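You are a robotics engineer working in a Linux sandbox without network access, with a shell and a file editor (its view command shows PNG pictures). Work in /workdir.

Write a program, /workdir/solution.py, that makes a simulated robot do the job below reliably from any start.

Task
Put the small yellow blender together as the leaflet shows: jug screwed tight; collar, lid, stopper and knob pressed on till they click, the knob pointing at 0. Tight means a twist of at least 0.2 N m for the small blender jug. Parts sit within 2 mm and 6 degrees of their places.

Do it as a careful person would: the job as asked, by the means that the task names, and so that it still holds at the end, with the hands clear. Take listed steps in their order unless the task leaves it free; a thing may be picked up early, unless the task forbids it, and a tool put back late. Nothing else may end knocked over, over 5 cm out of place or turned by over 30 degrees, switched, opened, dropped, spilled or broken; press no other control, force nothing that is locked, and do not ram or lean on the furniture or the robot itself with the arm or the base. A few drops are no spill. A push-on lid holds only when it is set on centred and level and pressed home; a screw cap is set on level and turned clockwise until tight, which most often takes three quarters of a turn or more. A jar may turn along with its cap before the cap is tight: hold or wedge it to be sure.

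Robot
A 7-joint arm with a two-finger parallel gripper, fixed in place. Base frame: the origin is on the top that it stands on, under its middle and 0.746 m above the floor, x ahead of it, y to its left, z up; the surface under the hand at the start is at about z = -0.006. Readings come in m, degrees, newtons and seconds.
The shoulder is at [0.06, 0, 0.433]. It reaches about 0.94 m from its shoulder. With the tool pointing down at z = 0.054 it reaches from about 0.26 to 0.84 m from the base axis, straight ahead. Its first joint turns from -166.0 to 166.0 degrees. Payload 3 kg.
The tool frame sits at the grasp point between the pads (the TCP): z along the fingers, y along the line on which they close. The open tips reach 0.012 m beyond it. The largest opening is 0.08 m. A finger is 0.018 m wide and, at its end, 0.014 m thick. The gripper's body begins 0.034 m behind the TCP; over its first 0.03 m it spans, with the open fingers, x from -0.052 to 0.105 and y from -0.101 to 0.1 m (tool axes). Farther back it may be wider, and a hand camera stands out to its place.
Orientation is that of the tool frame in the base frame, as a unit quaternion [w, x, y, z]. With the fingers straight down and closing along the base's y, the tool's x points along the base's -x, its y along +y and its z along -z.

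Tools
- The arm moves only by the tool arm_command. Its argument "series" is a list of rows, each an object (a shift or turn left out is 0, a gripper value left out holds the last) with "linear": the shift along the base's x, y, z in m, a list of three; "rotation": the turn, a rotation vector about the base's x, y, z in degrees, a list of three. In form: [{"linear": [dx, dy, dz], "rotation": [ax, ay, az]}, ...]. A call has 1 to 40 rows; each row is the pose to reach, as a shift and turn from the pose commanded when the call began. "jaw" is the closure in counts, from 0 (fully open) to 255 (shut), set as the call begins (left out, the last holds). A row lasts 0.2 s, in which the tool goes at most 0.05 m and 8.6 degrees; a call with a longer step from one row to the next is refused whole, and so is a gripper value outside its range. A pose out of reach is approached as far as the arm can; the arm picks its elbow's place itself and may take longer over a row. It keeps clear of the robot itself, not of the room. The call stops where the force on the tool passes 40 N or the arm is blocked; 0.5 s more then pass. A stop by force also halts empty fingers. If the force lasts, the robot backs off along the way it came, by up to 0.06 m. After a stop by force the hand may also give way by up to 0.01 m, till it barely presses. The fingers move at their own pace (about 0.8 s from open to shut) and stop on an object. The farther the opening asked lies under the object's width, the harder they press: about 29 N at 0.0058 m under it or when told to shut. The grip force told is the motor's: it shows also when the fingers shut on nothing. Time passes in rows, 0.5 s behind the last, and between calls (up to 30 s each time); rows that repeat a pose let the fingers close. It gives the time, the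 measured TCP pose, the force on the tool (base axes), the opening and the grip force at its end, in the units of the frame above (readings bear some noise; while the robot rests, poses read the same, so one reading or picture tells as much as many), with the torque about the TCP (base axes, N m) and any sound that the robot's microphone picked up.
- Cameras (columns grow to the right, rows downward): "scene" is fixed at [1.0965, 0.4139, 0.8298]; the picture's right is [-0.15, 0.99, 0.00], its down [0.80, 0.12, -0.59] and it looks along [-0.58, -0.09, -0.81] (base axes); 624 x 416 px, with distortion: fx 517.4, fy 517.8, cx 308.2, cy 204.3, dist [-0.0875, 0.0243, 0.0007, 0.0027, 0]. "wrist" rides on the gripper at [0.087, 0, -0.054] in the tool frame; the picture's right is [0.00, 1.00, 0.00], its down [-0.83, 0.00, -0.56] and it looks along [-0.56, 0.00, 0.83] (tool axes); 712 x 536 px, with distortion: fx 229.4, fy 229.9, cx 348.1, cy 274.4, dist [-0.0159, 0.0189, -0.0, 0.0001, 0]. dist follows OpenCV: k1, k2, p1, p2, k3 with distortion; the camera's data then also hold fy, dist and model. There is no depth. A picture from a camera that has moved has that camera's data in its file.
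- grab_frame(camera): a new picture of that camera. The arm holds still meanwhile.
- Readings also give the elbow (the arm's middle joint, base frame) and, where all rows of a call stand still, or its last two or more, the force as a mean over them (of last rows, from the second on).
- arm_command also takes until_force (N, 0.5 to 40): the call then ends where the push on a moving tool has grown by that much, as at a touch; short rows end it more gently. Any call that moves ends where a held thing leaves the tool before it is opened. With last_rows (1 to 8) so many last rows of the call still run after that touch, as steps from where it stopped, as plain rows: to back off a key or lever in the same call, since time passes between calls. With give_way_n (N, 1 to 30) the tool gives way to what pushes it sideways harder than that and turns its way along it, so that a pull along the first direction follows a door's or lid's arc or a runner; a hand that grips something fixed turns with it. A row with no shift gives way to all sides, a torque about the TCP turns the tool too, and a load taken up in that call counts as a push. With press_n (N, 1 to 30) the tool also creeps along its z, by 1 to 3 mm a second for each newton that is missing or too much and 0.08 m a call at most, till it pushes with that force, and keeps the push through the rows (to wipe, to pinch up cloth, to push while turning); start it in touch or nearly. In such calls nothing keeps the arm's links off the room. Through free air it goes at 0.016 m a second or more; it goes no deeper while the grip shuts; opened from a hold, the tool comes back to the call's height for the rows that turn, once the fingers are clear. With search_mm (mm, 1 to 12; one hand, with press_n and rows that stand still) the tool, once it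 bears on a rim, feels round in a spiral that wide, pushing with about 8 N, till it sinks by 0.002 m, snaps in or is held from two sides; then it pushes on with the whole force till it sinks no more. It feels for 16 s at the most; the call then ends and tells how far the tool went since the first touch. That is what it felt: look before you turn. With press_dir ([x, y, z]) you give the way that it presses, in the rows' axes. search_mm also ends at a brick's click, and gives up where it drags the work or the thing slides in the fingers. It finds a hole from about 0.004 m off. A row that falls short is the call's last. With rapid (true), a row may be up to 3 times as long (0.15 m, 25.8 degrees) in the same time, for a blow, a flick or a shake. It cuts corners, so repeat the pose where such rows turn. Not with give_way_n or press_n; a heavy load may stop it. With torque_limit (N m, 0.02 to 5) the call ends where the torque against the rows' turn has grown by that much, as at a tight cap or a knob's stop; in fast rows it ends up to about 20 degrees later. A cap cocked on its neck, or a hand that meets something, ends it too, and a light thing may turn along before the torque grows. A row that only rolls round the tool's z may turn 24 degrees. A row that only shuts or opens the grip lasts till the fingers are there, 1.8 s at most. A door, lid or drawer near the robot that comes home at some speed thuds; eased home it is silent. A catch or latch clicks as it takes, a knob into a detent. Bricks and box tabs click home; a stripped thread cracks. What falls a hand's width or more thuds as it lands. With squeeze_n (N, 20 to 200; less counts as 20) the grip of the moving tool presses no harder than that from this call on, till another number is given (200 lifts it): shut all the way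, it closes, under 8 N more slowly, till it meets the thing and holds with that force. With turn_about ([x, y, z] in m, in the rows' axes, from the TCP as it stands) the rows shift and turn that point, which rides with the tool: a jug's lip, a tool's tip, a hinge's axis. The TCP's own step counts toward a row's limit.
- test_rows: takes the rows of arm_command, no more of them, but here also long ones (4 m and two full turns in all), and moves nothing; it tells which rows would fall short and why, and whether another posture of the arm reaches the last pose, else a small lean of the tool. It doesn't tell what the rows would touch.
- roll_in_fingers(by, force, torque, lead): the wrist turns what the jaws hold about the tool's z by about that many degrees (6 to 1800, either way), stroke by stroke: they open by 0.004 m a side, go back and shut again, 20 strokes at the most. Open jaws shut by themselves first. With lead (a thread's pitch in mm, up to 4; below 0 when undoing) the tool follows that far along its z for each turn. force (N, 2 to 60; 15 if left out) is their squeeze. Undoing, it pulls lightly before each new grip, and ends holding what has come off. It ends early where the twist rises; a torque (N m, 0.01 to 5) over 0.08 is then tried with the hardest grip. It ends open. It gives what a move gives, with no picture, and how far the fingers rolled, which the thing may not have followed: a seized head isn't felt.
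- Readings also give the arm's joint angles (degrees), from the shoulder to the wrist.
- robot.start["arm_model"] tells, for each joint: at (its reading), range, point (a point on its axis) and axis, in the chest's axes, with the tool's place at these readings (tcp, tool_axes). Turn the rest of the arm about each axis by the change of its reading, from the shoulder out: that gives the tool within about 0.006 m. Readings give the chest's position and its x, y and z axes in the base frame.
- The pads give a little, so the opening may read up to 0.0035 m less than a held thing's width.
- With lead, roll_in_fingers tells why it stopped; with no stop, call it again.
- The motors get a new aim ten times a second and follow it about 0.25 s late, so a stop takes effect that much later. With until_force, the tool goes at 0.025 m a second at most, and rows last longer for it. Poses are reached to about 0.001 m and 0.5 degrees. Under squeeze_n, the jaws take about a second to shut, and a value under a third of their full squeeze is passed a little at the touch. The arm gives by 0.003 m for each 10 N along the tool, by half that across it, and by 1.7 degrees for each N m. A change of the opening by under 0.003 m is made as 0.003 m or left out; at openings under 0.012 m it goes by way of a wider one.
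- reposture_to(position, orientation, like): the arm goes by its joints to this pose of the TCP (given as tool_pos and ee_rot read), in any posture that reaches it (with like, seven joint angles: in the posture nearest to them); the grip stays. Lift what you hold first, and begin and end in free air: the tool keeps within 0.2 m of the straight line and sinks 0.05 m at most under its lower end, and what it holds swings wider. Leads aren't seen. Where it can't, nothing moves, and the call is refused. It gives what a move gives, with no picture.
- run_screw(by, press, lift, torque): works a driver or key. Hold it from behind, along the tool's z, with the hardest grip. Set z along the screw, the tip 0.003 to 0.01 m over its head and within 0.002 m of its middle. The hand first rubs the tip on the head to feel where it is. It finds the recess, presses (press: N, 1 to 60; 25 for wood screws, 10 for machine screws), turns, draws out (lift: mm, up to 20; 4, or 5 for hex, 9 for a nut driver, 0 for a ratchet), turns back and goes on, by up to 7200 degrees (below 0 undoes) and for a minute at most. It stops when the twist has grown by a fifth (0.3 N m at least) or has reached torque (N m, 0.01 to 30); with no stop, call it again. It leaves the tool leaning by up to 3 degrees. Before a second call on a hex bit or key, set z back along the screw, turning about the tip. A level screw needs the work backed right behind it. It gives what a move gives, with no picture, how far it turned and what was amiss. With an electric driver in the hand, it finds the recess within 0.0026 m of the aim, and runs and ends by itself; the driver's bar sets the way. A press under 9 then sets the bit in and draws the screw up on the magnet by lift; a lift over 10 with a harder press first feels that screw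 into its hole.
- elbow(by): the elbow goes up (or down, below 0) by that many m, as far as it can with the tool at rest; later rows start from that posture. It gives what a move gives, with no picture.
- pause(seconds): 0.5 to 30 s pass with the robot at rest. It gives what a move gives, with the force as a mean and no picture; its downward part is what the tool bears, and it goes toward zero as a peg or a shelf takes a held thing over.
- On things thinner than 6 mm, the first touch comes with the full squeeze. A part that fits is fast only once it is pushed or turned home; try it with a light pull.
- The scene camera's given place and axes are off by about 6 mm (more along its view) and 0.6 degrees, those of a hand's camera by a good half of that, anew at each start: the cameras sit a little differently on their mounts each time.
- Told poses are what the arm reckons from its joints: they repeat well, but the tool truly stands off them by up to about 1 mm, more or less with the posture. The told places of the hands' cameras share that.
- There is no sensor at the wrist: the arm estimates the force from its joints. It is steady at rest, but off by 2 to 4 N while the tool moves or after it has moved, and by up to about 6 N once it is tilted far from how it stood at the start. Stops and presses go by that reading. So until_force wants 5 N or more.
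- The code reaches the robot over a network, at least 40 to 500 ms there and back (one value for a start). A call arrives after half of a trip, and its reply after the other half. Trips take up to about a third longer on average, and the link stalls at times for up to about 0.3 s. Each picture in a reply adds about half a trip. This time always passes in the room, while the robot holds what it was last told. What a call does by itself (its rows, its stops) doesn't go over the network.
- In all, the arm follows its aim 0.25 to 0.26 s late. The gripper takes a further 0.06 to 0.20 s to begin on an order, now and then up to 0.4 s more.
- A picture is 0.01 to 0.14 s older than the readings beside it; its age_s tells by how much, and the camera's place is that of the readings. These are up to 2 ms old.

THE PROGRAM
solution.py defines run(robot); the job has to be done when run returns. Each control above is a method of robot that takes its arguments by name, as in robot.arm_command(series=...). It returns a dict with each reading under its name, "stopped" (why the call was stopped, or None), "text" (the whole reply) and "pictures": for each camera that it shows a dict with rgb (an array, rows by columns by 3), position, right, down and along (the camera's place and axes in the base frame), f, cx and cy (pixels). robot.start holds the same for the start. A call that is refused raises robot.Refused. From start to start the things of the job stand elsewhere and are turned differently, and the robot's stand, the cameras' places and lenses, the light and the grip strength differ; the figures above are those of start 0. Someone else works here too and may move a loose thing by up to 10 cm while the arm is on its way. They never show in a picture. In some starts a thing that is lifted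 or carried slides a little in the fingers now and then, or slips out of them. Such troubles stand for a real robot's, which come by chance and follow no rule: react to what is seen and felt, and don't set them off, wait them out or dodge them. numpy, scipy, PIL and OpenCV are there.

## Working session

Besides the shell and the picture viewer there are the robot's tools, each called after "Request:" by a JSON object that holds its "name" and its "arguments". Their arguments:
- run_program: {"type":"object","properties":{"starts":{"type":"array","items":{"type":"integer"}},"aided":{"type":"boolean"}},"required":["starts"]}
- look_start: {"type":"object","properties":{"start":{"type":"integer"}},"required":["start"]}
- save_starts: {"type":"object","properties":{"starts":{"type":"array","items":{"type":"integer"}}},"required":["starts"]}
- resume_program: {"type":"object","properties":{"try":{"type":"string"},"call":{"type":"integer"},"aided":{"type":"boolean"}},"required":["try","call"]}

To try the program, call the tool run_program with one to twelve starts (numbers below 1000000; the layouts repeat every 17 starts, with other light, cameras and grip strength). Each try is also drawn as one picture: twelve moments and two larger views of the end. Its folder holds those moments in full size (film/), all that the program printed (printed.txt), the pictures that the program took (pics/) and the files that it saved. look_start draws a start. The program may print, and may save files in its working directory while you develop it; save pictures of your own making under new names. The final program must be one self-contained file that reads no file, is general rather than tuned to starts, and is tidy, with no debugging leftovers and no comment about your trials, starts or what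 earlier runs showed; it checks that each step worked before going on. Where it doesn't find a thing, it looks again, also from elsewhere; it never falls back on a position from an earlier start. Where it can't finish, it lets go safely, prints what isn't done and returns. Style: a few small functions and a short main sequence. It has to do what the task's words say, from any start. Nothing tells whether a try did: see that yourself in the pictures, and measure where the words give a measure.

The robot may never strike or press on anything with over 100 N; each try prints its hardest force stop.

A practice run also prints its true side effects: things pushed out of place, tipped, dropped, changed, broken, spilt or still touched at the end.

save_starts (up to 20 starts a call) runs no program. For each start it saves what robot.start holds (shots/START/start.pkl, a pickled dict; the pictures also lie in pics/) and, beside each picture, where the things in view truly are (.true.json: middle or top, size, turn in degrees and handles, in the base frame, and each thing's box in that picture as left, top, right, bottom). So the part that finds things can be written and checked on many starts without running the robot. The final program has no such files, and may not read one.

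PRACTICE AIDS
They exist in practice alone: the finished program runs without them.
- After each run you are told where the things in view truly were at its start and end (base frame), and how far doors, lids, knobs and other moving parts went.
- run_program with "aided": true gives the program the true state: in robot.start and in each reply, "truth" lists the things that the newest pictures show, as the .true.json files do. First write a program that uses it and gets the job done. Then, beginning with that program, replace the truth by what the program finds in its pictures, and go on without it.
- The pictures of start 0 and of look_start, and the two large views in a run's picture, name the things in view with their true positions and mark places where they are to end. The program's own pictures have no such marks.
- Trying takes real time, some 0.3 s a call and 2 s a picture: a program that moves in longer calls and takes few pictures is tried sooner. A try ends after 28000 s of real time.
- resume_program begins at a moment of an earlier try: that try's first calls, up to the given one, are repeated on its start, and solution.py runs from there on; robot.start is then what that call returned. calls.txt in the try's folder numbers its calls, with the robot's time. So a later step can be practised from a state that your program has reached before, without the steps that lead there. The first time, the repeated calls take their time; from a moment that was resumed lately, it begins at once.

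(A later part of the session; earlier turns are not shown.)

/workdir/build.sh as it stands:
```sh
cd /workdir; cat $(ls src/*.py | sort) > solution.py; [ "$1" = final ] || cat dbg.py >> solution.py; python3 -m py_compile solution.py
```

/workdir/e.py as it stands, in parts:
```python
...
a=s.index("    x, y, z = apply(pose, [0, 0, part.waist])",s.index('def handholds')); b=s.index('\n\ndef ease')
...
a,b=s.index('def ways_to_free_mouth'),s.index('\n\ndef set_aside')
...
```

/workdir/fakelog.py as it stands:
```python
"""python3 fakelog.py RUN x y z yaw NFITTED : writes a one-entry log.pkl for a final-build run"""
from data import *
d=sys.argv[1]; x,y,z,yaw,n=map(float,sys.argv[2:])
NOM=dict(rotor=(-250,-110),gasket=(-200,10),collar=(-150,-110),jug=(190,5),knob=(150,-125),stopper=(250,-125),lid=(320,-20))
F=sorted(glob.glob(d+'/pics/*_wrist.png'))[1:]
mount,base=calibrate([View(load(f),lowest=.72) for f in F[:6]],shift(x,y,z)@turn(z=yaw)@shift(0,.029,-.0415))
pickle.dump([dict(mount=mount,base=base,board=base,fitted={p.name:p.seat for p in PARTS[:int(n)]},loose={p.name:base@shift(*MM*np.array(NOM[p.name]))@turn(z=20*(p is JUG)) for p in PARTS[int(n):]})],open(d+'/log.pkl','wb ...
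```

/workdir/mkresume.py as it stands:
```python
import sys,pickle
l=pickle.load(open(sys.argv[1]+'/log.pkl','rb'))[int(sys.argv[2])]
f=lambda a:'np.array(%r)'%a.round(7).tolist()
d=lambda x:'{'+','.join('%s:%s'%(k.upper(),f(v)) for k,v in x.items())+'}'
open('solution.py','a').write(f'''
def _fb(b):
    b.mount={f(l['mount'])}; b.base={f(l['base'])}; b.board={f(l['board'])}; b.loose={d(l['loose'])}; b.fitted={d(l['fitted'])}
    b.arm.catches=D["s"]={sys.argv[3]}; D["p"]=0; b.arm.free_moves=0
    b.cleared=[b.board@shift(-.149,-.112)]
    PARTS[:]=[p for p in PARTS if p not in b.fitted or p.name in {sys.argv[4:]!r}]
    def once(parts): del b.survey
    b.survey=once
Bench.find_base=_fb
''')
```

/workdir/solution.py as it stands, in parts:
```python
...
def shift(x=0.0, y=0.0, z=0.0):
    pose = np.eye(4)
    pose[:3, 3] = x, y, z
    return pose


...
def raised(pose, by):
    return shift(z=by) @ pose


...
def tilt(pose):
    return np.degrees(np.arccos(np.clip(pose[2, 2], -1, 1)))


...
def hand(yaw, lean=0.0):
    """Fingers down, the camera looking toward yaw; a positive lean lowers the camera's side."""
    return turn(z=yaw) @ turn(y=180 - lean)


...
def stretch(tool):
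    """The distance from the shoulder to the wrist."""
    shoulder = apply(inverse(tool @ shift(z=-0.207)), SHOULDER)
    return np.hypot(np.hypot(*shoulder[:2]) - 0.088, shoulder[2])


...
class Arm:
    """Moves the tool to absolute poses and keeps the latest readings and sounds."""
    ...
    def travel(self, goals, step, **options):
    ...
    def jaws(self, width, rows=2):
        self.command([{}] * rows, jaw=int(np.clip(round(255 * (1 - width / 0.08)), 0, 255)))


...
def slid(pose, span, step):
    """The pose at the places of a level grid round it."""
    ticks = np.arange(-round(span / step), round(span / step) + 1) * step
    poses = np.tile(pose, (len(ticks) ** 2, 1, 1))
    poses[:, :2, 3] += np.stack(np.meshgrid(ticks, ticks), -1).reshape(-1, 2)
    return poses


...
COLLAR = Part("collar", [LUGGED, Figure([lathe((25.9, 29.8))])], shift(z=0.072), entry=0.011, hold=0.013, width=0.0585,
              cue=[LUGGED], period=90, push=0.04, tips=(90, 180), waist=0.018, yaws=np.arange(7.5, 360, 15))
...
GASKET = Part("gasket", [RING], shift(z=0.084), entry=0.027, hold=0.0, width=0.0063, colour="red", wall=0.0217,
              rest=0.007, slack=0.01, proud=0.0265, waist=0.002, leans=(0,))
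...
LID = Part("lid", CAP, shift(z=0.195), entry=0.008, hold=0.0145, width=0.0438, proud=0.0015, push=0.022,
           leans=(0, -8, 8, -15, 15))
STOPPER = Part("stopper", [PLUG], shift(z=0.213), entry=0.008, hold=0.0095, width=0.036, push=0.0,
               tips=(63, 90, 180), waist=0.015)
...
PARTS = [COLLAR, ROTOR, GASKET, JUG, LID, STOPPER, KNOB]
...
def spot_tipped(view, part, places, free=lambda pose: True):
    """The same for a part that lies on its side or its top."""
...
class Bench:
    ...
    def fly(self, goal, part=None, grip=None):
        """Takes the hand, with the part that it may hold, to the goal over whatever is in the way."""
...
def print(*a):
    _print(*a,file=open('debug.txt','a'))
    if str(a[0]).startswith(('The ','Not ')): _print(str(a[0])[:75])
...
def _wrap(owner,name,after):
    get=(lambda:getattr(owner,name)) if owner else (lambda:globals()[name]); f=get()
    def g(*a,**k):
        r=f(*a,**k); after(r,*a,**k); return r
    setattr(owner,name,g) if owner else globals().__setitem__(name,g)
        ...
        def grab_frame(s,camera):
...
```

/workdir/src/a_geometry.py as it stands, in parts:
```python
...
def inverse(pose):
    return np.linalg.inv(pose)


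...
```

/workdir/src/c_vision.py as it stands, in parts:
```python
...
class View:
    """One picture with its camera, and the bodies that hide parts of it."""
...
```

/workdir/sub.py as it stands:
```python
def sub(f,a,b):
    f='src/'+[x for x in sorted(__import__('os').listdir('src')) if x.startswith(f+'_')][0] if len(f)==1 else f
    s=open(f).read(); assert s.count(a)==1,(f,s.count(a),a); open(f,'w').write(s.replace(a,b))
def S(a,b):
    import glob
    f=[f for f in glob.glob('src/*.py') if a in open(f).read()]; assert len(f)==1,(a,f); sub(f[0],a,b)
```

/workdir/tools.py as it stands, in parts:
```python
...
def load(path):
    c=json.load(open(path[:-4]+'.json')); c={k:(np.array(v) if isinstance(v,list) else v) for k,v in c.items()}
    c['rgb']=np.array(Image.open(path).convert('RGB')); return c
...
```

```bash
cd /workdir && bash build.sh final && cat >> solution.py <<'E'

def run(robot):
    arm = Arm(robot); I=[]
    def pic():
        I.append(cv2.resize(robot.grab_frame(camera="wrist")["pictures"]["wrist"]["rgb"][230:450,238:458],(330,330))); print(arm.opening,arm.reading["grip_force"],arm.force)
    pic(); arm.jaws(0.04); pic()
    for d in (.003,.004,.006):
        print(arm.travel([raised(arm.aim,d)],.002)[:50]); pic()
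    cv2.imwrite('seq.png',(255*(np.hstack(I)[...,::-1]/255)**.6).astype(np.uint8))
E
```

```text
(no output)
```

Request:
{"name": "resume_program", "arguments": {"try": "092_start180", "call": 139}}

```text
start 180: the program ran to its end; ended at 337 s after 9 calls; force stops 0; side effects: mini gasket is still touched; picture: runs/093_start180/film.png
truly, at the start (base frame, m): yellow motor base middle [0.497, 0.294, 0.046], turned 39.0 degrees; steel rotor middle [0.353, 0.074, 0.023], turned 39.0 degrees; rubber gasket middle [0.317, 0.199, 0.013], turned 39.0 degrees; screw collar middle [0.431, 0.137, 0.019], turned 51.0 degrees; small blender jug middle [0.613, 0.422, 0.062], turned 59.0 degrees; small jug lid middle [0.741, 0.502, 0.017], turned 39.0 degrees; white stopper middle [0.752, 0.376, 0.016], turned 39.0 degrees; speed knob middle [0.674, 0.313, 0.013], turned 89.0 degrees; small blender leaflet middle [0.314, 0.535, 0.127], turned 46.0 degrees; blue drying board middle [0.511, 0.278, 0.004], turned 39.0 degrees
truly, at the end (base frame, m): yellow motor base middle [0.498, 0.295, 0.046], turned 39.0 degrees; steel rotor middle [0.481, 0.318, 0.096], turned 33.0 degrees; rubber gasket middle [0.453, 0.302, 0.101], turned 94.0 degrees; screw collar middle [0.48, 0.317, 0.091], turned 38.0 degrees; small blender jug middle [0.613, 0.422, 0.062], turned 59.0 degrees; small jug lid middle [0.741, 0.502, 0.017], turned 39.0 degrees; white stopper middle [0.752, 0.376, 0.016], turned 39.0 degrees; speed knob middle [0.674, 0.313, 0.013], turned 89.0 degrees; blue drying board middle [0.511, 0.278, 0.004], turned 39.0 degrees; small blender leaflet middle [0.314, 0.535, 0.127], turned 46.0 degrees
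0.066 0.1 [1.6 0.8 1.7]
0.0471 42.1 [2.2 0.8 1.5]

0.047 41.8 [ 0.6 -0.1  0.3]
stopped in row 3: the held thing left the tool; th
0.044 43.7 [-1.5 -1.6 -1.2]
stopped in row 4: the held thing left the tool; th
0.0392 11.9 [-1.3  0.1  1.6]
```

View /workdir/runs/093_start180/seq.png

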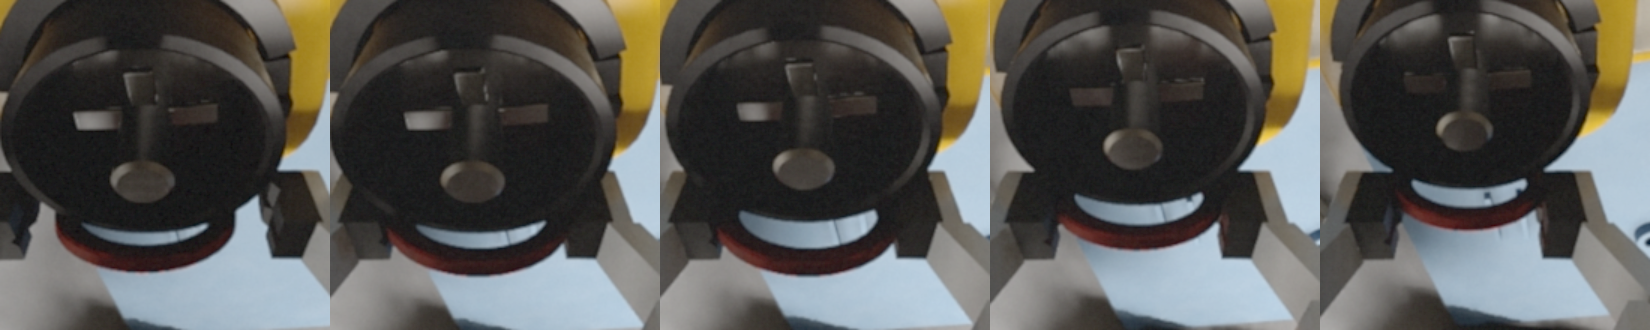

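```bash
cd /workdir && bash build.sh final && cat >> solution.py <<'E'

def run(robot):
    arm = Arm(robot)
    arm.jaws(0.04)
    out=np.array([-.027,-.015,0])/.031
    for o,d in ((.004,.001),(.004,.002),(.006,.004),(0,.01),(0,.02)):
        print(arm.travel([shift(*o*out)@raised(arm.aim,d)],.004)[:50],arm.opening,arm.reading["grip_force"],arm.force)
E
```

```text
(no output)
```

Request:
{"name": "resume_program", "arguments": {"try": "092_start180", "call": 139}}

```text
start 180: the program ran to its end; ended at 340 s after 6 calls; force stops 0; side effects: none; picture: runs/094_start180/film.png
truly, at the start (base frame, m): yellow motor base middle [0.497, 0.294, 0.046], turned 39.0 degrees; steel rotor middle [0.353, 0.074, 0.023], turned 39.0 degrees; rubber gasket middle [0.317, 0.199, 0.013], turned 39.0 degrees; screw collar middle [0.431, 0.137, 0.019], turned 51.0 degrees; small blender jug middle [0.613, 0.422, 0.062], turned 59.0 degrees; small jug lid middle [0.741, 0.502, 0.017], turned 39.0 degrees; white stopper middle [0.752, 0.376, 0.016], turned 39.0 degrees; speed knob middle [0.674, 0.313, 0.013], turned 89.0 degrees; small blender leaflet middle [0.314, 0.535, 0.127], turned 46.0 degrees; blue drying board middle [0.511, 0.278, 0.004], turned 39.0 degrees
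truly, at the end (base frame, m): yellow motor base middle [0.497, 0.294, 0.046], turned 39.0 degrees; steel rotor middle [0.48, 0.317, 0.096], turned 33.0 degrees; rubber gasket middle [0.411, 0.258, 0.006], turned -167.0 degrees; screw collar middle [0.479, 0.317, 0.091], turned 39.0 degrees; small blender jug middle [0.613, 0.422, 0.062], turned 59.0 degrees; small jug lid middle [0.741, 0.502, 0.017], turned 39.0 degrees; white stopper middle [0.752, 0.376, 0.016], turned 39.0 degrees; speed knob middle [0.674, 0.313, 0.013], turned 89.0 degrees; blue drying board middle [0.511, 0.278, 0.004], turned 39.0 degrees; small blender leaflet middle [0.314, 0.535, 0.127], turned 46.0 degrees
stopped in row 3: the held thing left the tool; th 0.041 17.4 [-0.1 -0.3  1.3]
stopped in row 3: the held thing left the tool; th 0.0379 3.4 [ 0.4 -0.7  1.1]
 0.0401 2.0 [-0.6  1.3  0.8]
 0.0397 0.1 [-0.6 -0.1 -0.8]
 0.0397 0.1 [ 1.1 -1.1  0.7]
```

```bash
cd /workdir && python3 - <<'E'
from sub import S
S('waist=0.002, leans=(0,))','tips=(35, 45, 55, 70), waist=0.002, leans=(0,))')
S('''        leaning = replace(part, tips=(35, 45, 55, 70))
        score, pose = spot_tipped(view, leaning, slid(bench.base @ COLLAR.seat, 0.03, 0.03))
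''','''        score, pose = spot_tipped(view, part, slid(bench.base @ COLLAR.seat, 0.03, 0.03))
''')
S('''    """Shuts the jaws; across the soft lid or gasket only as far as it takes."""
    gentle = {LID: (0.033, 0.0295), GASKET: (0.046, 0.042, 0)} if arm.opening > 0.03 else {}
    for width in gentle.get(part, [0]):
''','''    """Shuts the jaws; on the soft lid only as far as it takes."""
    for width in (0.033, 0.0295) if part is LID else [0]:
''')
E
bash build.sh final && cp solution.py final_v4.py && awk 'length>120' solution.py; diff final_v3.py final_v4.py | grep -c '^[<>]'
```

```text
30
```

Request:
{"name": "run_program", "arguments": {"starts": [179,182,185,186,187,188,189,190,191,192,193,194]}}

```text
start 179: the program ran to its end; ended at 595 s after 261 calls; force stops 0; side effects: none; picture: runs/095_start179/film.png
truly, at the start (base frame, m): yellow motor base middle [0.416, 0.386, 0.05], turned 53.0 degrees; steel rotor middle [0.329, 0.138, 0.028], turned 53.0 degrees; rubber gasket middle [0.264, 0.251, 0.017], turned 53.0 degrees; screw collar middle [0.39, 0.218, 0.024], turned 65.0 degrees; small blender jug middle [0.499, 0.538, 0.066], turned 73.0 degrees; small jug lid middle [0.604, 0.646, 0.022], turned 53.0 degrees; white stopper middle [0.644, 0.527, 0.02], turned 53.0 degrees; speed knob middle [0.584, 0.447, 0.017], turned 103.0 degrees; blue drying board middle [0.433, 0.374, 0.008], turned 53.0 degrees; small blender leaflet middle [0.215, 0.583, 0.131], turned 57.0 degrees
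truly, at the end (base frame, m): yellow motor base middle [0.416, 0.386, 0.05], turned 52.0 degrees; steel rotor middle [0.394, 0.403, 0.101], turned 61.0 degrees; rubber gasket middle [0.394, 0.403, 0.094], turned 47.0 degrees; screw collar middle [0.393, 0.404, 0.096], turned 50.0 degrees; small blender jug middle [0.381, 0.388, 0.154], turned 52.0 degrees; small jug lid middle [0.393, 0.404, 0.217], turned 72.0 degrees; white stopper middle [0.393, 0.404, 0.232], turned 55.0 degrees; speed knob middle [0.463, 0.349, 0.058], turned 52.0 degrees; blue drying board middle [0.433, 0.374, 0.008], turned 53.0 degrees; small blender leaflet middle [0.215, 0.583, 0.131], turned 57.0 degrees

start 182: the program ran to its end; ended at 579 s after 268 calls; force stops 0; side effects: none; picture: runs/095_start182/film.png
truly, at the start (base frame, m): yellow motor base middle [0.42, 0.381, 0.049], turned 50.0 degrees; steel rotor middle [0.321, 0.137, 0.026], turned 50.0 degrees; rubber gasket middle [0.261, 0.253, 0.016], turned 50.0 degrees; screw collar middle [0.385, 0.214, 0.022], turned 62.0 degrees; small blender jug middle [0.509, 0.529, 0.065], turned 70.0 degrees; small jug lid middle [0.619, 0.631, 0.02], turned 50.0 degrees; white stopper middle [0.654, 0.51, 0.019], turned 50.0 degrees; speed knob middle [0.59, 0.434, 0.016], turned 100.0 degrees; blue drying board middle [0.436, 0.367, 0.007], turned 50.0 degrees
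truly, at the end (base frame, m): yellow motor base middle [0.42, 0.381, 0.049], turned 50.0 degrees; steel rotor middle [0.398, 0.399, 0.099], turned 55.0 degrees; rubber gasket middle [0.398, 0.399, 0.093], turned 52.0 degrees; screw collar middle [0.398, 0.399, 0.094], turned 48.0 degrees; small blender jug middle [0.385, 0.383, 0.153], turned 51.0 degrees; small jug lid middle [0.398, 0.399, 0.215], turned 72.0 degrees; white stopper middle [0.398, 0.399, 0.231], turned 60.0 degrees; speed knob middle [0.466, 0.342, 0.056], turned 51.0 degrees; blue drying board middle [0.436, 0.367, 0.007], turned 50.0 degrees
The stopper: it has been moved

start 185: the program ran to its end; ended at 815 s after 332 calls; force stops 0; side effects: none; picture: runs/095_start185/film.png
truly, at the start (base frame, m): yellow motor base middle [0.48, 0.294, 0.049], turned 41.0 degrees; steel rotor middle [0.344, 0.069, 0.026], turned 41.0 degrees; rubber gasket middle [0.304, 0.193, 0.016], turned 41.0 degrees; screw collar middle [0.42, 0.135, 0.022], turned 53.0 degrees; small blender jug middle [0.591, 0.427, 0.065], turned 61.0 degrees; small jug lid middle [0.716, 0.511, 0.02], turned 41.0 degrees; white stopper middle [0.732, 0.386, 0.019], turned 41.0 degrees; speed knob middle [0.656, 0.32, 0.016], turned 91.0 degrees; small blender leaflet middle [0.249, 0.485, 0.13], turned 39.0 degrees; blue drying board middle [0.494, 0.279, 0.007], turned 41.0 degrees
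truly, at the end (base frame, m): yellow motor base middle [0.481, 0.295, 0.049], turned 40.0 degrees; steel rotor middle [0.462, 0.317, 0.099], turned 34.0 degrees; rubber gasket middle [0.462, 0.317, 0.093], turned 51.0 degrees; screw collar middle [0.462, 0.317, 0.094], turned 40.0 degrees; small blender jug middle [0.447, 0.304, 0.153], turned 41.0 degrees; small jug lid middle [0.462, 0.317, 0.215], turned 42.0 degrees; white stopper middle [0.462, 0.317, 0.231], turned 38.0 degrees; speed knob middle [0.519, 0.249, 0.056], turned 40.0 degrees; blue drying board middle [0.496, 0.28, 0.007], turned 41.0 degrees
The stopper: it has been moved
The stopper: the hand met something
The stopper: the hand met something
The stopper: the hand met something
The stopper: the hand met something
The stopper: the hand met something

start 186: the program ran to its end; ended at 559 s after 261 calls; force stops 0; side effects: none; picture: runs/095_start186/film.png
truly, at the start (base frame, m): yellow motor base middle [0.488, 0.316, 0.044], turned 41.0 degrees; steel rotor middle [0.354, 0.09, 0.022], turned 41.0 degrees; rubber gasket middle [0.312, 0.214, 0.012], turned 41.0 degrees; screw collar middle [0.429, 0.157, 0.018], turned 53.0 degrees; small blender jug middle [0.598, 0.449, 0.06], turned 61.0 degrees; small jug lid middle [0.722, 0.535, 0.016], turned 41.0 degrees; white stopper middle [0.739, 0.41, 0.014], turned 41.0 degrees; speed knob middle [0.664, 0.343, 0.011], turned 91.0 degrees; small blender leaflet middle [0.3, 0.571, 0.125], turned 40.0 degrees; blue drying board middle [0.502, 0.301, 0.002], turned 41.0 degrees
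truly, at the end (base frame, m): yellow motor base middle [0.488, 0.316, 0.044], turned 41.0 degrees; steel rotor middle [0.47, 0.338, 0.095], turned 36.0 degrees; rubber gasket middle [0.47, 0.339, 0.089], turned 37.0 degrees; screw collar middle [0.469, 0.339, 0.09], turned 40.0 degrees; small blender jug middle [0.454, 0.325, 0.148], turned 42.0 degrees; small jug lid middle [0.469, 0.339, 0.211], turned 40.0 degrees; white stopper middle [0.469, 0.339, 0.227], turned 37.0 degrees; speed knob middle [0.528, 0.271, 0.052], turned 41.0 degrees; blue drying board middle [0.502, 0.301, 0.002], turned 41.0 degrees

start 187: the program ran to its end; ended at 575 s after 256 calls; force stops 0; side effects: none; picture: runs/095_start187/film.png
truly, at the start (base frame, m): yellow motor base middle [0.469, 0.314, 0.042], turned 44.0 degrees; steel rotor middle [0.346, 0.082, 0.019], turned 44.0 degrees; rubber gasket middle [0.298, 0.202, 0.009], turned 44.0 degrees; screw collar middle [0.418, 0.151, 0.015], turned 56.0 degrees; small blender jug middle [0.572, 0.452, 0.058], turned 64.0 degrees; small jug lid middle [0.691, 0.544, 0.013], turned 44.0 degrees; white stopper middle [0.715, 0.42, 0.012], turned 44.0 degrees; speed knob middle [0.643, 0.35, 0.009], turned 94.0 degrees; small blender leaflet middle [0.351, 0.554, 0.123], turned 47.0 degrees; blue drying board middle [0.483, 0.299, 0.0], turned 44.0 degrees
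truly, at the end (base frame, m): yellow motor base middle [0.466, 0.312, 0.042], turned 41.0 degrees; steel rotor middle [0.447, 0.336, 0.092], turned 39.0 degrees; rubber gasket middle [0.448, 0.335, 0.086], turned 41.0 degrees; screw collar middle [0.448, 0.335, 0.087], turned 39.0 degrees; small blender jug middle [0.432, 0.321, 0.145], turned 42.0 degrees; small jug lid middle [0.447, 0.335, 0.208], turned 42.0 degrees; white stopper middle [0.447, 0.335, 0.224], turned 41.0 degrees; speed knob middle [0.506, 0.267, 0.049], turned 43.0 degrees; blue drying board middle [0.483, 0.299, 0.0], turned 44.0 degrees; small blender leaflet middle [0.351, 0.554, 0.123], turned 47.0 degrees

start 188: the program ran to its end; ended at 583 s after 274 calls; force stops 0; side effects: none; picture: runs/095_start188/film.png
truly, at the start (base frame, m): yellow motor base middle [0.457, 0.33, 0.05], turned 46.0 degrees; steel rotor middle [0.34, 0.095, 0.027], turned 46.0 degrees; rubber gasket middle [0.289, 0.215, 0.017], turned 46.0 degrees; screw collar middle [0.41, 0.166, 0.023], turned 58.0 degrees; small blender jug middle [0.557, 0.471, 0.066], turned 66.0 degrees; small jug lid middle [0.674, 0.565, 0.021], turned 46.0 degrees; white stopper middle [0.7, 0.442, 0.02], turned 46.0 degrees; speed knob middle [0.63, 0.37, 0.017], turned 96.0 degrees; small blender leaflet middle [0.227, 0.507, 0.131], turned 47.0 degrees
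truly, at the end (base frame, m): yellow motor base middle [0.455, 0.328, 0.05], turned 43.0 degrees; steel rotor middle [0.435, 0.35, 0.1], turned 42.0 degrees; rubber gasket middle [0.436, 0.35, 0.094], turned 42.0 degrees; screw collar middle [0.436, 0.349, 0.095], turned 41.0 degrees; small blender jug middle [0.42, 0.335, 0.153], turned 43.0 degrees; small jug lid middle [0.436, 0.349, 0.216], turned 66.0 degrees; white stopper middle [0.436, 0.349, 0.232], turned 47.0 degrees; speed knob middle [0.496, 0.285, 0.057], turned 45.0 degrees; blue drying board middle [0.472, 0.316, 0.008], turned 46.0 degrees; small blender leaflet middle [0.227, 0.507, 0.131], turned 47.0 degrees

start 189: the program ran to its end; ended at 605 s after 283 calls; force stops 0; side effects: none; picture: runs/095_start189/film.png
truly, at the start (base frame, m): yellow motor base middle [0.545, 0.206, 0.052], turned 31.0 degrees; steel rotor middle [0.373, 0.008, 0.029], turned 31.0 degrees; rubber gasket middle [0.354, 0.136, 0.019], turned 31.0 degrees; screw collar middle [0.458, 0.059, 0.025], turned 43.0 degrees; small blender jug middle [0.678, 0.317, 0.068], turned 51.0 degrees; small jug lid middle [0.815, 0.378, 0.023], turned 31.0 degrees; white stopper middle [0.809, 0.252, 0.022], turned 31.0 degrees; speed knob middle [0.723, 0.201, 0.019], turned 81.0 degrees; small blender leaflet middle [0.455, 0.517, 0.133], turned 44.0 degrees
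truly, at the end (base frame, m): yellow motor base middle [0.543, 0.205, 0.052], turned 28.0 degrees; steel rotor middle [0.529, 0.232, 0.102], turned 34.0 degrees; rubber gasket middle [0.53, 0.231, 0.096], turned 25.0 degrees; screw collar middle [0.529, 0.231, 0.097], turned 25.0 degrees; small blender jug middle [0.511, 0.222, 0.155], turned 27.0 degrees; small jug lid middle [0.529, 0.231, 0.218], turned 28.0 degrees; white stopper middle [0.529, 0.231, 0.234], turned 30.0 degrees; speed knob middle [0.571, 0.152, 0.059], turned 27.0 degrees; blue drying board middle [0.556, 0.188, 0.01], turned 31.0 degrees

start 190: the program ran to its end; ended at 617 s after 268 calls; force stops 0; side effects: none; picture: runs/095_start190/film.png
truly, at the start (base frame, m): yellow motor base middle [0.478, 0.31, 0.044], turned 40.0 degrees; steel rotor middle [0.339, 0.087, 0.022], turned 40.0 degrees; rubber gasket middle [0.3, 0.211, 0.012], turned 40.0 degrees; screw collar middle [0.415, 0.151, 0.018], turned 52.0 degrees; small blender jug middle [0.591, 0.441, 0.06], turned 60.0 degrees; small jug lid middle [0.717, 0.523, 0.016], turned 40.0 degrees; white stopper middle [0.731, 0.398, 0.014], turned 40.0 degrees; speed knob middle [0.654, 0.333, 0.011], turned 90.0 degrees; blue drying board middle [0.491, 0.294, 0.002], turned 40.0 degrees; small blender leaflet middle [0.264, 0.499, 0.125], turned 35.0 degrees
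truly, at the end (base frame, m): yellow motor base middle [0.477, 0.308, 0.044], turned 39.0 degrees; steel rotor middle [0.458, 0.331, 0.095], turned 32.0 degrees; rubber gasket middle [0.458, 0.331, 0.089], turned 38.0 degrees; screw collar middle [0.459, 0.33, 0.09], turned 37.0 degrees; small blender jug middle [0.443, 0.318, 0.148], turned 38.0 degrees; small jug lid middle [0.459, 0.33, 0.211], turned 38.0 degrees; white stopper middle [0.459, 0.33, 0.227], turned 33.0 degrees; speed knob middle [0.514, 0.261, 0.052], turned 39.0 degrees; blue drying board middle [0.491, 0.294, 0.002], turned 40.0 degrees; small blender leaflet middle [0.264, 0.499, 0.125], turned 35.0 degrees

start 191: the program ran to its end; ended at 882 s after 299 calls; force stops 0; side effects: none; picture: runs/095_start191/film.png
truly, at the start (base frame, m): yellow motor base middle [0.46, 0.324, 0.043], turned 42.0 degrees; steel rotor middle [0.33, 0.095, 0.021], turned 42.0 degrees; rubber gasket middle [0.286, 0.218, 0.01], turned 42.0 degrees; screw collar middle [0.404, 0.163, 0.017], turned 54.0 degrees; small blender jug middle [0.568, 0.459, 0.059], turned 62.0 degrees; small jug lid middle [0.69, 0.546, 0.015], turned 42.0 degrees; white stopper middle [0.709, 0.422, 0.013], turned 42.0 degrees; speed knob middle [0.635, 0.354, 0.01], turned 92.0 degrees; blue drying board middle [0.474, 0.308, 0.001], turned 42.0 degrees; small blender leaflet middle [0.178, 0.491, 0.124], turned 25.0 degrees
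truly, at the end (base frame, m): yellow motor base middle [0.459, 0.322, 0.043], turned 41.0 degrees; steel rotor middle [0.44, 0.345, 0.094], turned 36.0 degrees; rubber gasket middle [0.441, 0.344, 0.087], turned 43.0 degrees; screw collar middle [0.44, 0.344, 0.089], turned 40.0 degrees; small blender jug middle [0.425, 0.331, 0.147], turned 41.0 degrees; small jug lid middle [0.44, 0.344, 0.21], turned 38.0 degrees; white stopper middle [0.44, 0.344, 0.225], turned 39.0 degrees; speed knob middle [0.499, 0.277, 0.051], turned 41.0 degrees; blue drying board middle [0.474, 0.308, 0.001], turned 42.0 degrees

start 192: the program ran to its end; ended at 579 s after 265 calls; force stops 0; side effects: none; picture: runs/095_start192/film.png
truly, at the start (base frame, m): yellow motor base middle [0.436, 0.35, 0.042], turned 46.0 degrees; steel rotor middle [0.32, 0.114, 0.019], turned 46.0 degrees; rubber gasket middle [0.269, 0.234, 0.009], turned 46.0 degrees; screw collar middle [0.39, 0.186, 0.015], turned 58.0 degrees; small blender jug middle [0.535, 0.492, 0.058], turned 66.0 degrees; small jug lid middle [0.651, 0.587, 0.013], turned 46.0 degrees; white stopper middle [0.678, 0.464, 0.012], turned 46.0 degrees; speed knob middle [0.609, 0.392, 0.009], turned 96.0 degrees; blue drying board middle [0.451, 0.336, 0.0], turned 46.0 degrees
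truly, at the end (base frame, m): yellow motor base middle [0.435, 0.35, 0.042], turned 45.0 degrees; steel rotor middle [0.415, 0.371, 0.092], turned 46.0 degrees; rubber gasket middle [0.415, 0.37, 0.086], turned 45.0 degrees; screw collar middle [0.414, 0.37, 0.087], turned 43.0 degrees; small blender jug middle [0.4, 0.355, 0.146], turned 48.0 degrees; small jug lid middle [0.414, 0.37, 0.208], turned 51.0 degrees; white stopper middle [0.414, 0.37, 0.224], turned 53.0 degrees; speed knob middle [0.478, 0.308, 0.049], turned 46.0 degrees; blue drying board middle [0.451, 0.336, 0.0], turned 46.0 degrees

start 193: the program ran to its end; ended at 529 s after 251 calls; force stops 0; side effects: none; picture: runs/095_start193/film.png
truly, at the start (base frame, m): yellow motor base middle [0.53, 0.189, 0.049], turned 30.0 degrees; steel rotor middle [0.354, -0.007, 0.026], turned 30.0 degrees; rubber gasket middle [0.337, 0.122, 0.016], turned 30.0 degrees; screw collar middle [0.441, 0.044, 0.022], turned 42.0 degrees; small blender jug middle [0.664, 0.298, 0.065], turned 50.0 degrees; small jug lid middle [0.802, 0.358, 0.02], turned 30.0 degrees; white stopper middle [0.794, 0.232, 0.019], turned 30.0 degrees; speed knob middle [0.708, 0.181, 0.016], turned 80.0 degrees; blue drying board middle [0.54, 0.171, 0.007], turned 30.0 degrees
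truly, at the end (base frame, m): yellow motor base middle [0.529, 0.188, 0.049], turned 29.0 degrees; steel rotor middle [0.514, 0.215, 0.099], turned 27.0 degrees; rubber gasket middle [0.515, 0.214, 0.093], turned 29.0 degrees; screw collar middle [0.515, 0.214, 0.094], turned 27.0 degrees; small blender jug middle [0.497, 0.204, 0.153], turned 29.0 degrees; small jug lid middle [0.515, 0.214, 0.215], turned 29.0 degrees; white stopper middle [0.515, 0.214, 0.231], turned 28.0 degrees; speed knob middle [0.558, 0.136, 0.056], turned 30.0 degrees; blue drying board middle [0.54, 0.171, 0.007], turned 30.0 degrees; small blender leaflet middle [0.395, 0.418, 0.13], turned 26.0 degrees

start 194: the program ran to its end; ended at 723 s after 303 calls; force stops 0; side effects: none; picture: runs/095_start194/film.png
truly, at the start (base frame, m): yellow motor base middle [0.44, -0.34, 0.042], turned -31.0 degrees; steel rotor middle [0.184, -0.283, 0.02], turned -31.0 degrees; rubber gasket middle [0.288, -0.205, 0.01], turned -31.0 degrees; screw collar middle [0.27, -0.334, 0.016], turned -19.0 degrees; small blender jug middle [0.601, -0.404, 0.058], turned -11.0 degrees; small jug lid middle [0.72, -0.496, 0.014], turned -31.0 degrees; white stopper middle [0.607, -0.55, 0.012], turned -31.0 degrees; speed knob middle [0.521, -0.499, 0.009], turned 19.0 degrees; small blender leaflet middle [0.557, -0.075, 0.123], turned -43.0 degrees
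truly, at the end (base frame, m): yellow motor base middle [0.44, -0.34, 0.042], turned -31.0 degrees; steel rotor middle [0.455, -0.315, 0.093], turned -33.0 degrees; rubber gasket middle [0.454, -0.316, 0.087], turned -33.0 degrees; screw collar middle [0.455, -0.315, 0.088], turned -32.0 degrees; small blender jug middle [0.437, -0.305, 0.146], turned -31.0 degrees; small jug lid middle [0.455, -0.315, 0.209], turned -31.0 degrees; white stopper middle [0.455, -0.315, 0.225], turned -31.0 degrees; speed knob middle [0.409, -0.391, 0.05], turned -30.0 degrees; blue drying board middle [0.43, -0.358, 0.0], turned -31.0 degrees; small blender leaflet middle [0.557, -0.075, 0.123], turned -43.0 degrees
The collar: stopped in row 5: the held thing left the tool; the commanded pose is now the measured one
The knob: it has been moved
```

```bash
cd /workdir && python3 fakelog.py runs/095_start185 .48 .294 .049 41 5; cat > t7.py <<'E'
from data import *
d='runs/095_start185'; l=pickle.load(open(d+'/log.pkl','rb'))[0]
F=sorted(glob.glob(d+'/pics/*.png'))[2:]
C=[int(x.split()[0]) for x in open(d+'/calls.txt') if 'grab' in x]
P=dict(zip(C,F))
E
python3 - <<'E'
exec(open('t7.py').read())
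for c in C[-34:-8]:
    v=View(load(P[c])); print(c,((inverse(l['base'])@v.told)[:3,3]*1e3).astype(int),end='; ')
E
```

```text
147 [ -4 -57 352]; 149 [-57   0 333]; 151 [342 -42 175]; 154 [ 263 -103  118]; 159 [182 -16 176]; 162 [171 -19 121]; 169 [-85   3 308]; 186 [-31   0 351]; 188 [ 194 -142  172]; 191 [ 159 -151  107]; 194 [ 194 -141  172]; 196 [ 342 -149  173]; 204 [ 342 -150  172]; 217 [-163 -110  260]; 219 [-164 -107  260]; 222 [-238 -113  118]; 227 [-160 -116  260]; 230 [-208 -173  118]; 235 [-149  -93  172]; 238 [-135  -21  118]; 244 [-151 -119  261]; 247 [-238 -114  119]; 252 [-140 -113  173]; 255 [ -71 -145  118]; 262 [ 73 -44 321]; 279 [-20   1 365]; 
```

View /workdir/runs/095_start185/film.png

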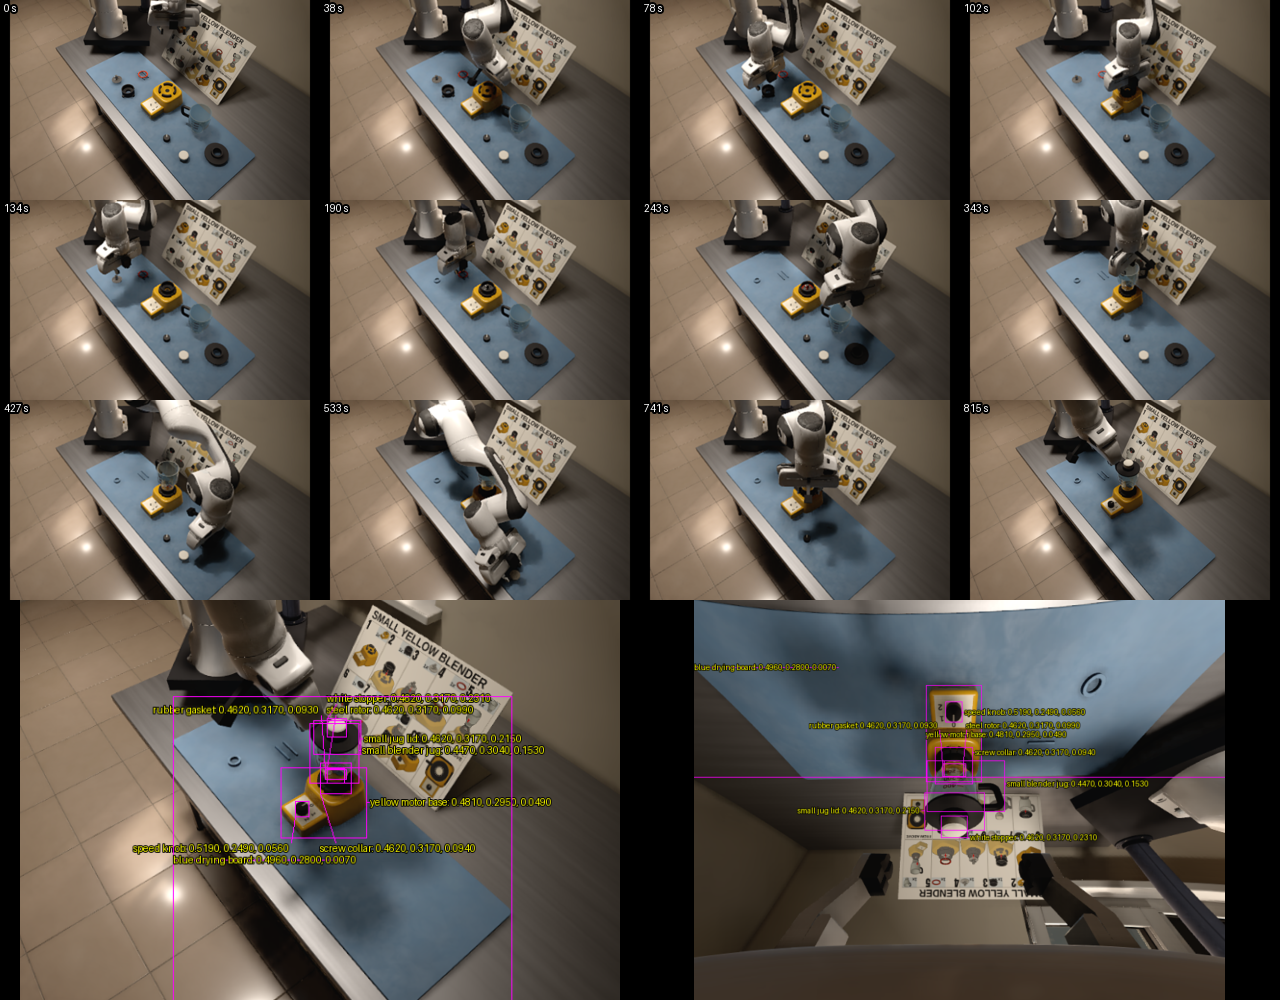

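```bash
cd /workdir && python3 - <<'E'
exec(open('t7.py').read())
l['loose']['stopper']=l['base']@shift(.33,-.148); pickle.dump([l],open(d+'/log.pkl','wb'))
E
bash build.sh && python3 mkresume.py runs/095_start185 0 2 && cat >> solution.py <<'E'
PARTS[:]=[STOPPER]
_wrap(Arm,'feel',lambda r,a,goal,*x,**k:r and print('   why',a.reading['stopped'][:110],a.force,a.reading['torque']))
E
```

```text
(no output)
```

Request:
{"name": "resume_program", "arguments": {"try": "095_start185", "call": 194}}

```text
start 185: the program ran to its end; ended at 592 s after 33 calls; force stops 0; side effects: none; picture: runs/096_start185/film.png
truly, at the start (base frame, m): yellow motor base middle [0.48, 0.294, 0.049], turned 41.0 degrees; steel rotor middle [0.344, 0.069, 0.026], turned 41.0 degrees; rubber gasket middle [0.304, 0.193, 0.016], turned 41.0 degrees; screw collar middle [0.42, 0.135, 0.022], turned 53.0 degrees; small blender jug middle [0.591, 0.427, 0.065], turned 61.0 degrees; small jug lid middle [0.716, 0.511, 0.02], turned 41.0 degrees; white stopper middle [0.732, 0.386, 0.019], turned 41.0 degrees; speed knob middle [0.656, 0.32, 0.016], turned 91.0 degrees; small blender leaflet middle [0.249, 0.485, 0.13], turned 39.0 degrees; blue drying board middle [0.494, 0.279, 0.007], turned 41.0 degrees
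truly, at the end (base frame, m): yellow motor base middle [0.479, 0.294, 0.049], turned 40.0 degrees; steel rotor middle [0.461, 0.316, 0.101], turned 34.0 degrees; rubber gasket middle [0.462, 0.316, 0.094], turned 51.0 degrees; screw collar middle [0.461, 0.316, 0.096], turned 39.0 degrees; small blender jug middle [0.445, 0.303, 0.154], turned 41.0 degrees; small jug lid middle [0.461, 0.316, 0.217], turned 41.0 degrees; white stopper middle [0.811, 0.444, 0.019], turned 81.0 degrees; speed knob middle [0.656, 0.32, 0.016], turned 91.0 degrees
The stopper: the hand met something
Not done: stopper (the stopper cannot be reached)
catches 1 pops 1
```

```bash
cd /workdir && cut -c1-190 runs/096_start185/debug.txt | head -36
```

```text
  spot [492 #0] stopper 0.99 [ 331.7  -144.05    0.  ] 0
    HARD stopped in row 11: the arm was blocked (forearm on something outside); the commanded pose is now the measured one 508.7
    heard pop t 508.7 rows 13 ['until_force']
  touch h 44.6 short 16.9 [-7.6   9.69]
   far touch stopped in row 11: the arm was blocked (forearm on something outside); the commanded pose is now the measured one [-0.6 -1.9  1.5] [55.8, 94.9, -46.7, 49.1, 35.6, 16.8, 35.4]
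   why stopped in row 11: the arm was blocked (forearm on something outside); the commanded pose is now the measured  [-0.6 -1.9  1.5] [0.11, -0.07, -0.1]
The stopper: the hand met something
  spot [519 #1] stopper 0.99 [ 331.57 -143.99    0.  ] 0
  hold 0.0 27.7 40
  spot [562 #2] stopper 0.36 [-118.56 -214.55    0.  ] 0
  spot [570 #3] stopper 0.91 [ 347.33 -132.49    0.  ] 0
  spot [584 #5] stopper 1.00 [ 347.88 -132.24    0.  ] 0
Not done: stopper (the stopper cannot be reached)
```

```bash
cd /workdir && python3 - <<'E'
exec(open('t7.py').read())
l['loose']['stopper']=l['base']@shift(-.149,-.112); pickle.dump([l],open(d+'/log.pkl','wb'))
E
bash build.sh && python3 mkresume.py runs/095_start185 0 1 && cat >> solution.py <<'E'
PARTS[:]=[STOPPER]
_wrap(Arm,'feel',lambda r,a,goal,*x,**k:r and print('   why',a.reading['stopped'][:110],a.force,a.reading['joint angles'],a.reading['elbow']))
E
grep -c elbow src/*.py | grep -v :0
```

```text
src/f_bench.py:3
```

Request:
{"name": "resume_program", "arguments": {"try": "095_start185", "call": 217}}

```text
start 185: the program ran to its end; ended at 732 s after 79 calls; force stops 0; side effects: none; picture: runs/097_start185/film.png
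truly, at the start (base frame, m): yellow motor base middle [0.48, 0.294, 0.049], turned 41.0 degrees; steel rotor middle [0.344, 0.069, 0.026], turned 41.0 degrees; rubber gasket middle [0.304, 0.193, 0.016], turned 41.0 degrees; screw collar middle [0.42, 0.135, 0.022], turned 53.0 degrees; small blender jug middle [0.591, 0.427, 0.065], turned 61.0 degrees; small jug lid middle [0.716, 0.511, 0.02], turned 41.0 degrees; white stopper middle [0.732, 0.386, 0.019], turned 41.0 degrees; speed knob middle [0.656, 0.32, 0.016], turned 91.0 degrees; small blender leaflet middle [0.249, 0.485, 0.13], turned 39.0 degrees; blue drying board middle [0.494, 0.279, 0.007], turned 41.0 degrees
truly, at the end (base frame, m): yellow motor base middle [0.479, 0.294, 0.049], turned 40.0 degrees; steel rotor middle [0.461, 0.317, 0.1], turned 34.0 degrees; screw collar middle [0.461, 0.317, 0.095], turned 39.0 degrees; small blender jug middle [0.445, 0.303, 0.153], turned 41.0 degrees; small jug lid middle [0.461, 0.317, 0.216], turned 41.0 degrees; white stopper middle [0.461, 0.317, 0.231], turned 36.0 degrees; speed knob middle [0.656, 0.32, 0.016], turned 91.0 degrees; blue drying board middle [0.494, 0.279, 0.007], turned 41.0 degrees; small blender leaflet middle [0.249, 0.485, 0.13], turned 39.0 degrees
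The stopper: the hand met something
The stopper: the hand met something
The stopper: the hand met something
The stopper: the hand met something
catches 3 pops 0
```

```bash
cd /workdir && cut -c1-210 runs/097_start185/debug.txt | grep -v "far touch" | head -22
```

```text
  spot [564 #0] stopper 0.99 [-151.74 -106.8     0.  ] 0
    HARD stopped in row 6: the arm was blocked (forearm on something outside); the commanded pose is now the measured one 574.8
  touch h 40.3 short 15.7 [0.87 0.51]
   why stopped in row 6: the arm was blocked (forearm on something outside); the commanded pose is now the measured o [ 0.2 -0.8  1.9] [41.7, 37.2, -7.3, 142.0, 73.4, 4.7, -80.9] [0.2579, 0.1629, 0.635]
The stopper: the hand met something
  spot [580 #2] stopper 0.99 [-152.13 -106.61    0.  ] 0
    HARD stopped in row 8: the arm was blocked (forearm on something outside); the commanded pose is now the measured one 590.8
  touch h 33.2 short 8.1 [1.36 0.17]
   why stopped in row 8: the arm was blocked (forearm on something outside); the commanded pose is now the measured o [-0.3  1.   0.3] [30.8, 38.0, 2.1, 142.8, 64.5, -1.7, -119.6] [0.2808, 0.1361, 0.631]
The stopper: the hand met something
  spot [597 #4] stopper 0.99 [-151.86 -107.11    0.  ] 0
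    HARD stopped in row 6: the arm was blocked (forearm on something outside); the commanded pose is now the measured one 609.0
  touch h 40.0 short 15.1 [0.66 1.57]
   why stopped in row 6: the arm was blocked (forearm on something outside); the commanded pose is now the measured o [-1.   1.6  0.5] [62.7, 41.6, -25.7, 140.4, 86.8, 16.7, 15.0] [0.2141, 0.2202, 0.6201]
The stopper: the hand met something
  spot [615 #6] stopper 0.99 [-151.59 -106.69    0.  ] 0
    HARD stopped in row 7: the arm was blocked (forearm on something outside); the commanded pose is now the measured one 626.2
  touch h 38.7 short 14.1 [1.13 0.48]
   why stopped in row 7: the arm was blocked (forearm on something outside); the commanded pose is now the measured o [-0.3 -0.5  1.6] [36.0, 37.2, -2.2, 142.2, 71.0, 1.5, -82.1] [0.2701, 0.1478, 0.635]
The stopper: the hand met something
  spot [633 #8] stopper 0.99 [-152.05 -106.69    0.  ] 0
  hold 0.0355 40.7 0
```

```bash
cd /workdir && python3 - <<'E'
from sub import S
S('''    def jaws(self, width, rows=2):
''','''    def raise_elbow(self):
        """A leaning tool lets the elbow swing aside, which brings the forearm down beside the hand."""
        with suppress(self.robot.Refused):
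            self.reading, self.free_moves = self.robot.elbow(by=0.15), 0

    def jaws(self, width, rows=2):
''')
S('''    bench.fly(taking @ shift(z=-0.05))
''','''    bench.fly(taking @ shift(z=-0.05))
    arm.raise_elbow()
''')
S('''            arm.travel([raised(arm.aim, 0.04)], 0.02)
''','''            arm.travel([raised(arm.aim, 0.04)], 0.02)
            arm.raise_elbow()
''')
exec(open('t7.py').read())
l['loose']['stopper']=l['base']@shift(.33,-.148); pickle.dump([l],open(d+'/log.pkl','wb'))
E
cat >> dbg.py <<'E'
_wrap(Arm,'raise_elbow',lambda r,a:print('  elbow',a.reading['text'][:90].replace('\n',' '),a.reading['joint angles'],a.reading['elbow'],(a.pose-a.aim)[:3,3]*1e3))
_wrap(Bench,'fly',lambda r,b,*x:print('  fly',np.round(b.arm.reading['joint angles']),round(stretch(x[0]),3),round(tilt(x[0]@hand(0)))))
E
bash build.sh && python3 mkresume.py runs/095_start185 0 2 && echo 'PARTS[:]=[STOPPER]' >> solution.py
```

```text
(no output)
```

Request:
{"name": "resume_program", "arguments": {"try": "095_start185", "call": 194}}

```text
start 185: the program ran to its end; ended at 644 s after 50 calls; force stops 1, the hardest at 45 N; side effects: none; picture: runs/098_start185/film.png
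truly, at the start (base frame, m): yellow motor base middle [0.48, 0.294, 0.049], turned 41.0 degrees; steel rotor middle [0.344, 0.069, 0.026], turned 41.0 degrees; rubber gasket middle [0.304, 0.193, 0.016], turned 41.0 degrees; screw collar middle [0.42, 0.135, 0.022], turned 53.0 degrees; small blender jug middle [0.591, 0.427, 0.065], turned 61.0 degrees; small jug lid middle [0.716, 0.511, 0.02], turned 41.0 degrees; white stopper middle [0.732, 0.386, 0.019], turned 41.0 degrees; speed knob middle [0.656, 0.32, 0.016], turned 91.0 degrees; small blender leaflet middle [0.249, 0.485, 0.13], turned 39.0 degrees; blue drying board middle [0.494, 0.279, 0.007], turned 41.0 degrees
truly, at the end (base frame, m): yellow motor base middle [0.464, 0.279, 0.049], turned 40.0 degrees; steel rotor middle [0.357, 0.007, 0.043], turned -14.0 degrees; screw collar middle [0.356, 0.002, 0.043], turned -13.0 degrees; small blender jug middle [0.348, 0.063, 0.039], turned -13.0 degrees; small jug lid middle [0.377, 0.12, 0.055], turned -13.0 degrees; white stopper middle [0.854, 0.405, 0.019], turned -75.0 degrees; speed knob middle [0.641, 0.304, 0.016], turned 91.0 degrees
Not done: stopper (the stopper cannot be reached)
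catches 2 pops 0
```

```bash
cd /workdir && cut -c1-230 runs/098_start185/debug.txt | grep -v "far touch\|press" | head -26
```

```text
  fly [  41.   74.  -20.   48.   22.   62. -167.] 0.707 0
  spot [492 #0] stopper 0.99 [ 331.75 -143.97    0.  ] 0
  fly [ 66.  91. -52.  64.  54.  16.  25.] 0.673 40
  elbow time_s: 508.0 tool_pos: [0.7567, 0.4186, 0.0698] ee_rot: [0.342, 0.007, 0.94, -0.001] ft_f [45.5, 75.1, -22.5, 66.7, -31.2, 11.3, 75.2] [0.3099, 0.2089, 0.4409] [-0.07 -0.53  0.2 ]
  hold 0.0 28.2 40
  fly [-42.  50.  26. 153. -51. -26. -46.] 0.304 40
  touch h 83.9 short 40.5 [3.85 3.24]
  fly [-21.  12.  42. 146. -19.  26.  -4.] 0.368 0
  spot [537 #1] stopper 0.52 [-220.46  -81.44   12.47] 64
  fly [ -9.  18.  24. 155. -41.  11.  14.] 0.303 0
  spot [543 #2] stopper 0.42 [-266.05 -209.3     0.  ] 0
  fly [ 10.  51.  34.  79. -30.  59.   9.] 0.643 0
  spot [554 #3] stopper 0.84 [ 331.02 -164.21    0.  ] 0
  fly [-21.  -8.  54. 160.  17.  25. -23.] 0.286 0
  fly [  10.   81.   46.   45.  -50.   68. -158.] 0.708 0
  spot [568 #5] stopper 0.99 [ 331.31 -164.91    0.  ] 0
  fly [ 42.  75. -21.  68. -28.   5.  63.] 0.671 40
  elbow time_s: 583.3 tool_pos: [0.7708, 0.3989, 0.0695] ee_rot: [0.342, -0.053, 0.938, 0.018] ft_ [41.6, 75.3, -20.7, 67.5, -27.8, 4.9, 62.9] [0.322, 0.1938, 0.4389] [0.28 0.06 0.01]
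  hold 0.0 31.7 40
  fly [-47.  53.  27. 146. -73. -17. -34.] 0.312 40
  touch h 77.3 short 33.9 [2.78 3.03]
  fly [-32.  15.  52. 145. -26.  28.   1.] 0.368 0
  spot [613 #6] stopper 0.35 [-118.54 -217.69  -10.  ] 0
  fly [  8.  53.  37.  79. -34.  60.  11.] 0.643 0
  spot [621 #7] stopper 0.91 [ 354.32 -189.4     0.  ] 0
  fly [-28. -10.  63. 160.  22.  26. -27.] 0.286 0
```

```bash
cd /workdir && cut -c1-230 runs/098_start185/debug.txt | grep -v "press" | grep -n "" | sed -n '8,9p;27,50p' | sed 's/time_s.*ft_//'; cut -c1-150 runs/098_start185/printed.txt
```

```text
8:   far touch stopped in row 2: the force on the tool passed its limit at 45 N (the readings are from after the stop); the commanded pose is now the measured one [-1.1 -2.3  2. ] [-42.1, 49.8, 26.3, 152.9, -50.9, -24.5, -46.2]
9:  fly [-21.  12.  42. 146. -19.  26.  -4.] 0.368 0
27:  spot [621 #7] stopper 0.91 [ 354.32 -189.4     0.  ] 0
28:  fly [-28. -10.  63. 160.  22.  26. -27.] 0.286 0
29:  fly [   8.   88.   47.   43.  -64.   46. -153.] 0.708 20
30:  spot [635 #9] stopper 0.98 [ 354.48 -189.84    0.  ] 0
31:Not done: stopper (the stopper cannot be reached)
Not done: stopper (the stopper cannot be reached)
catches 2 pops 0
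```

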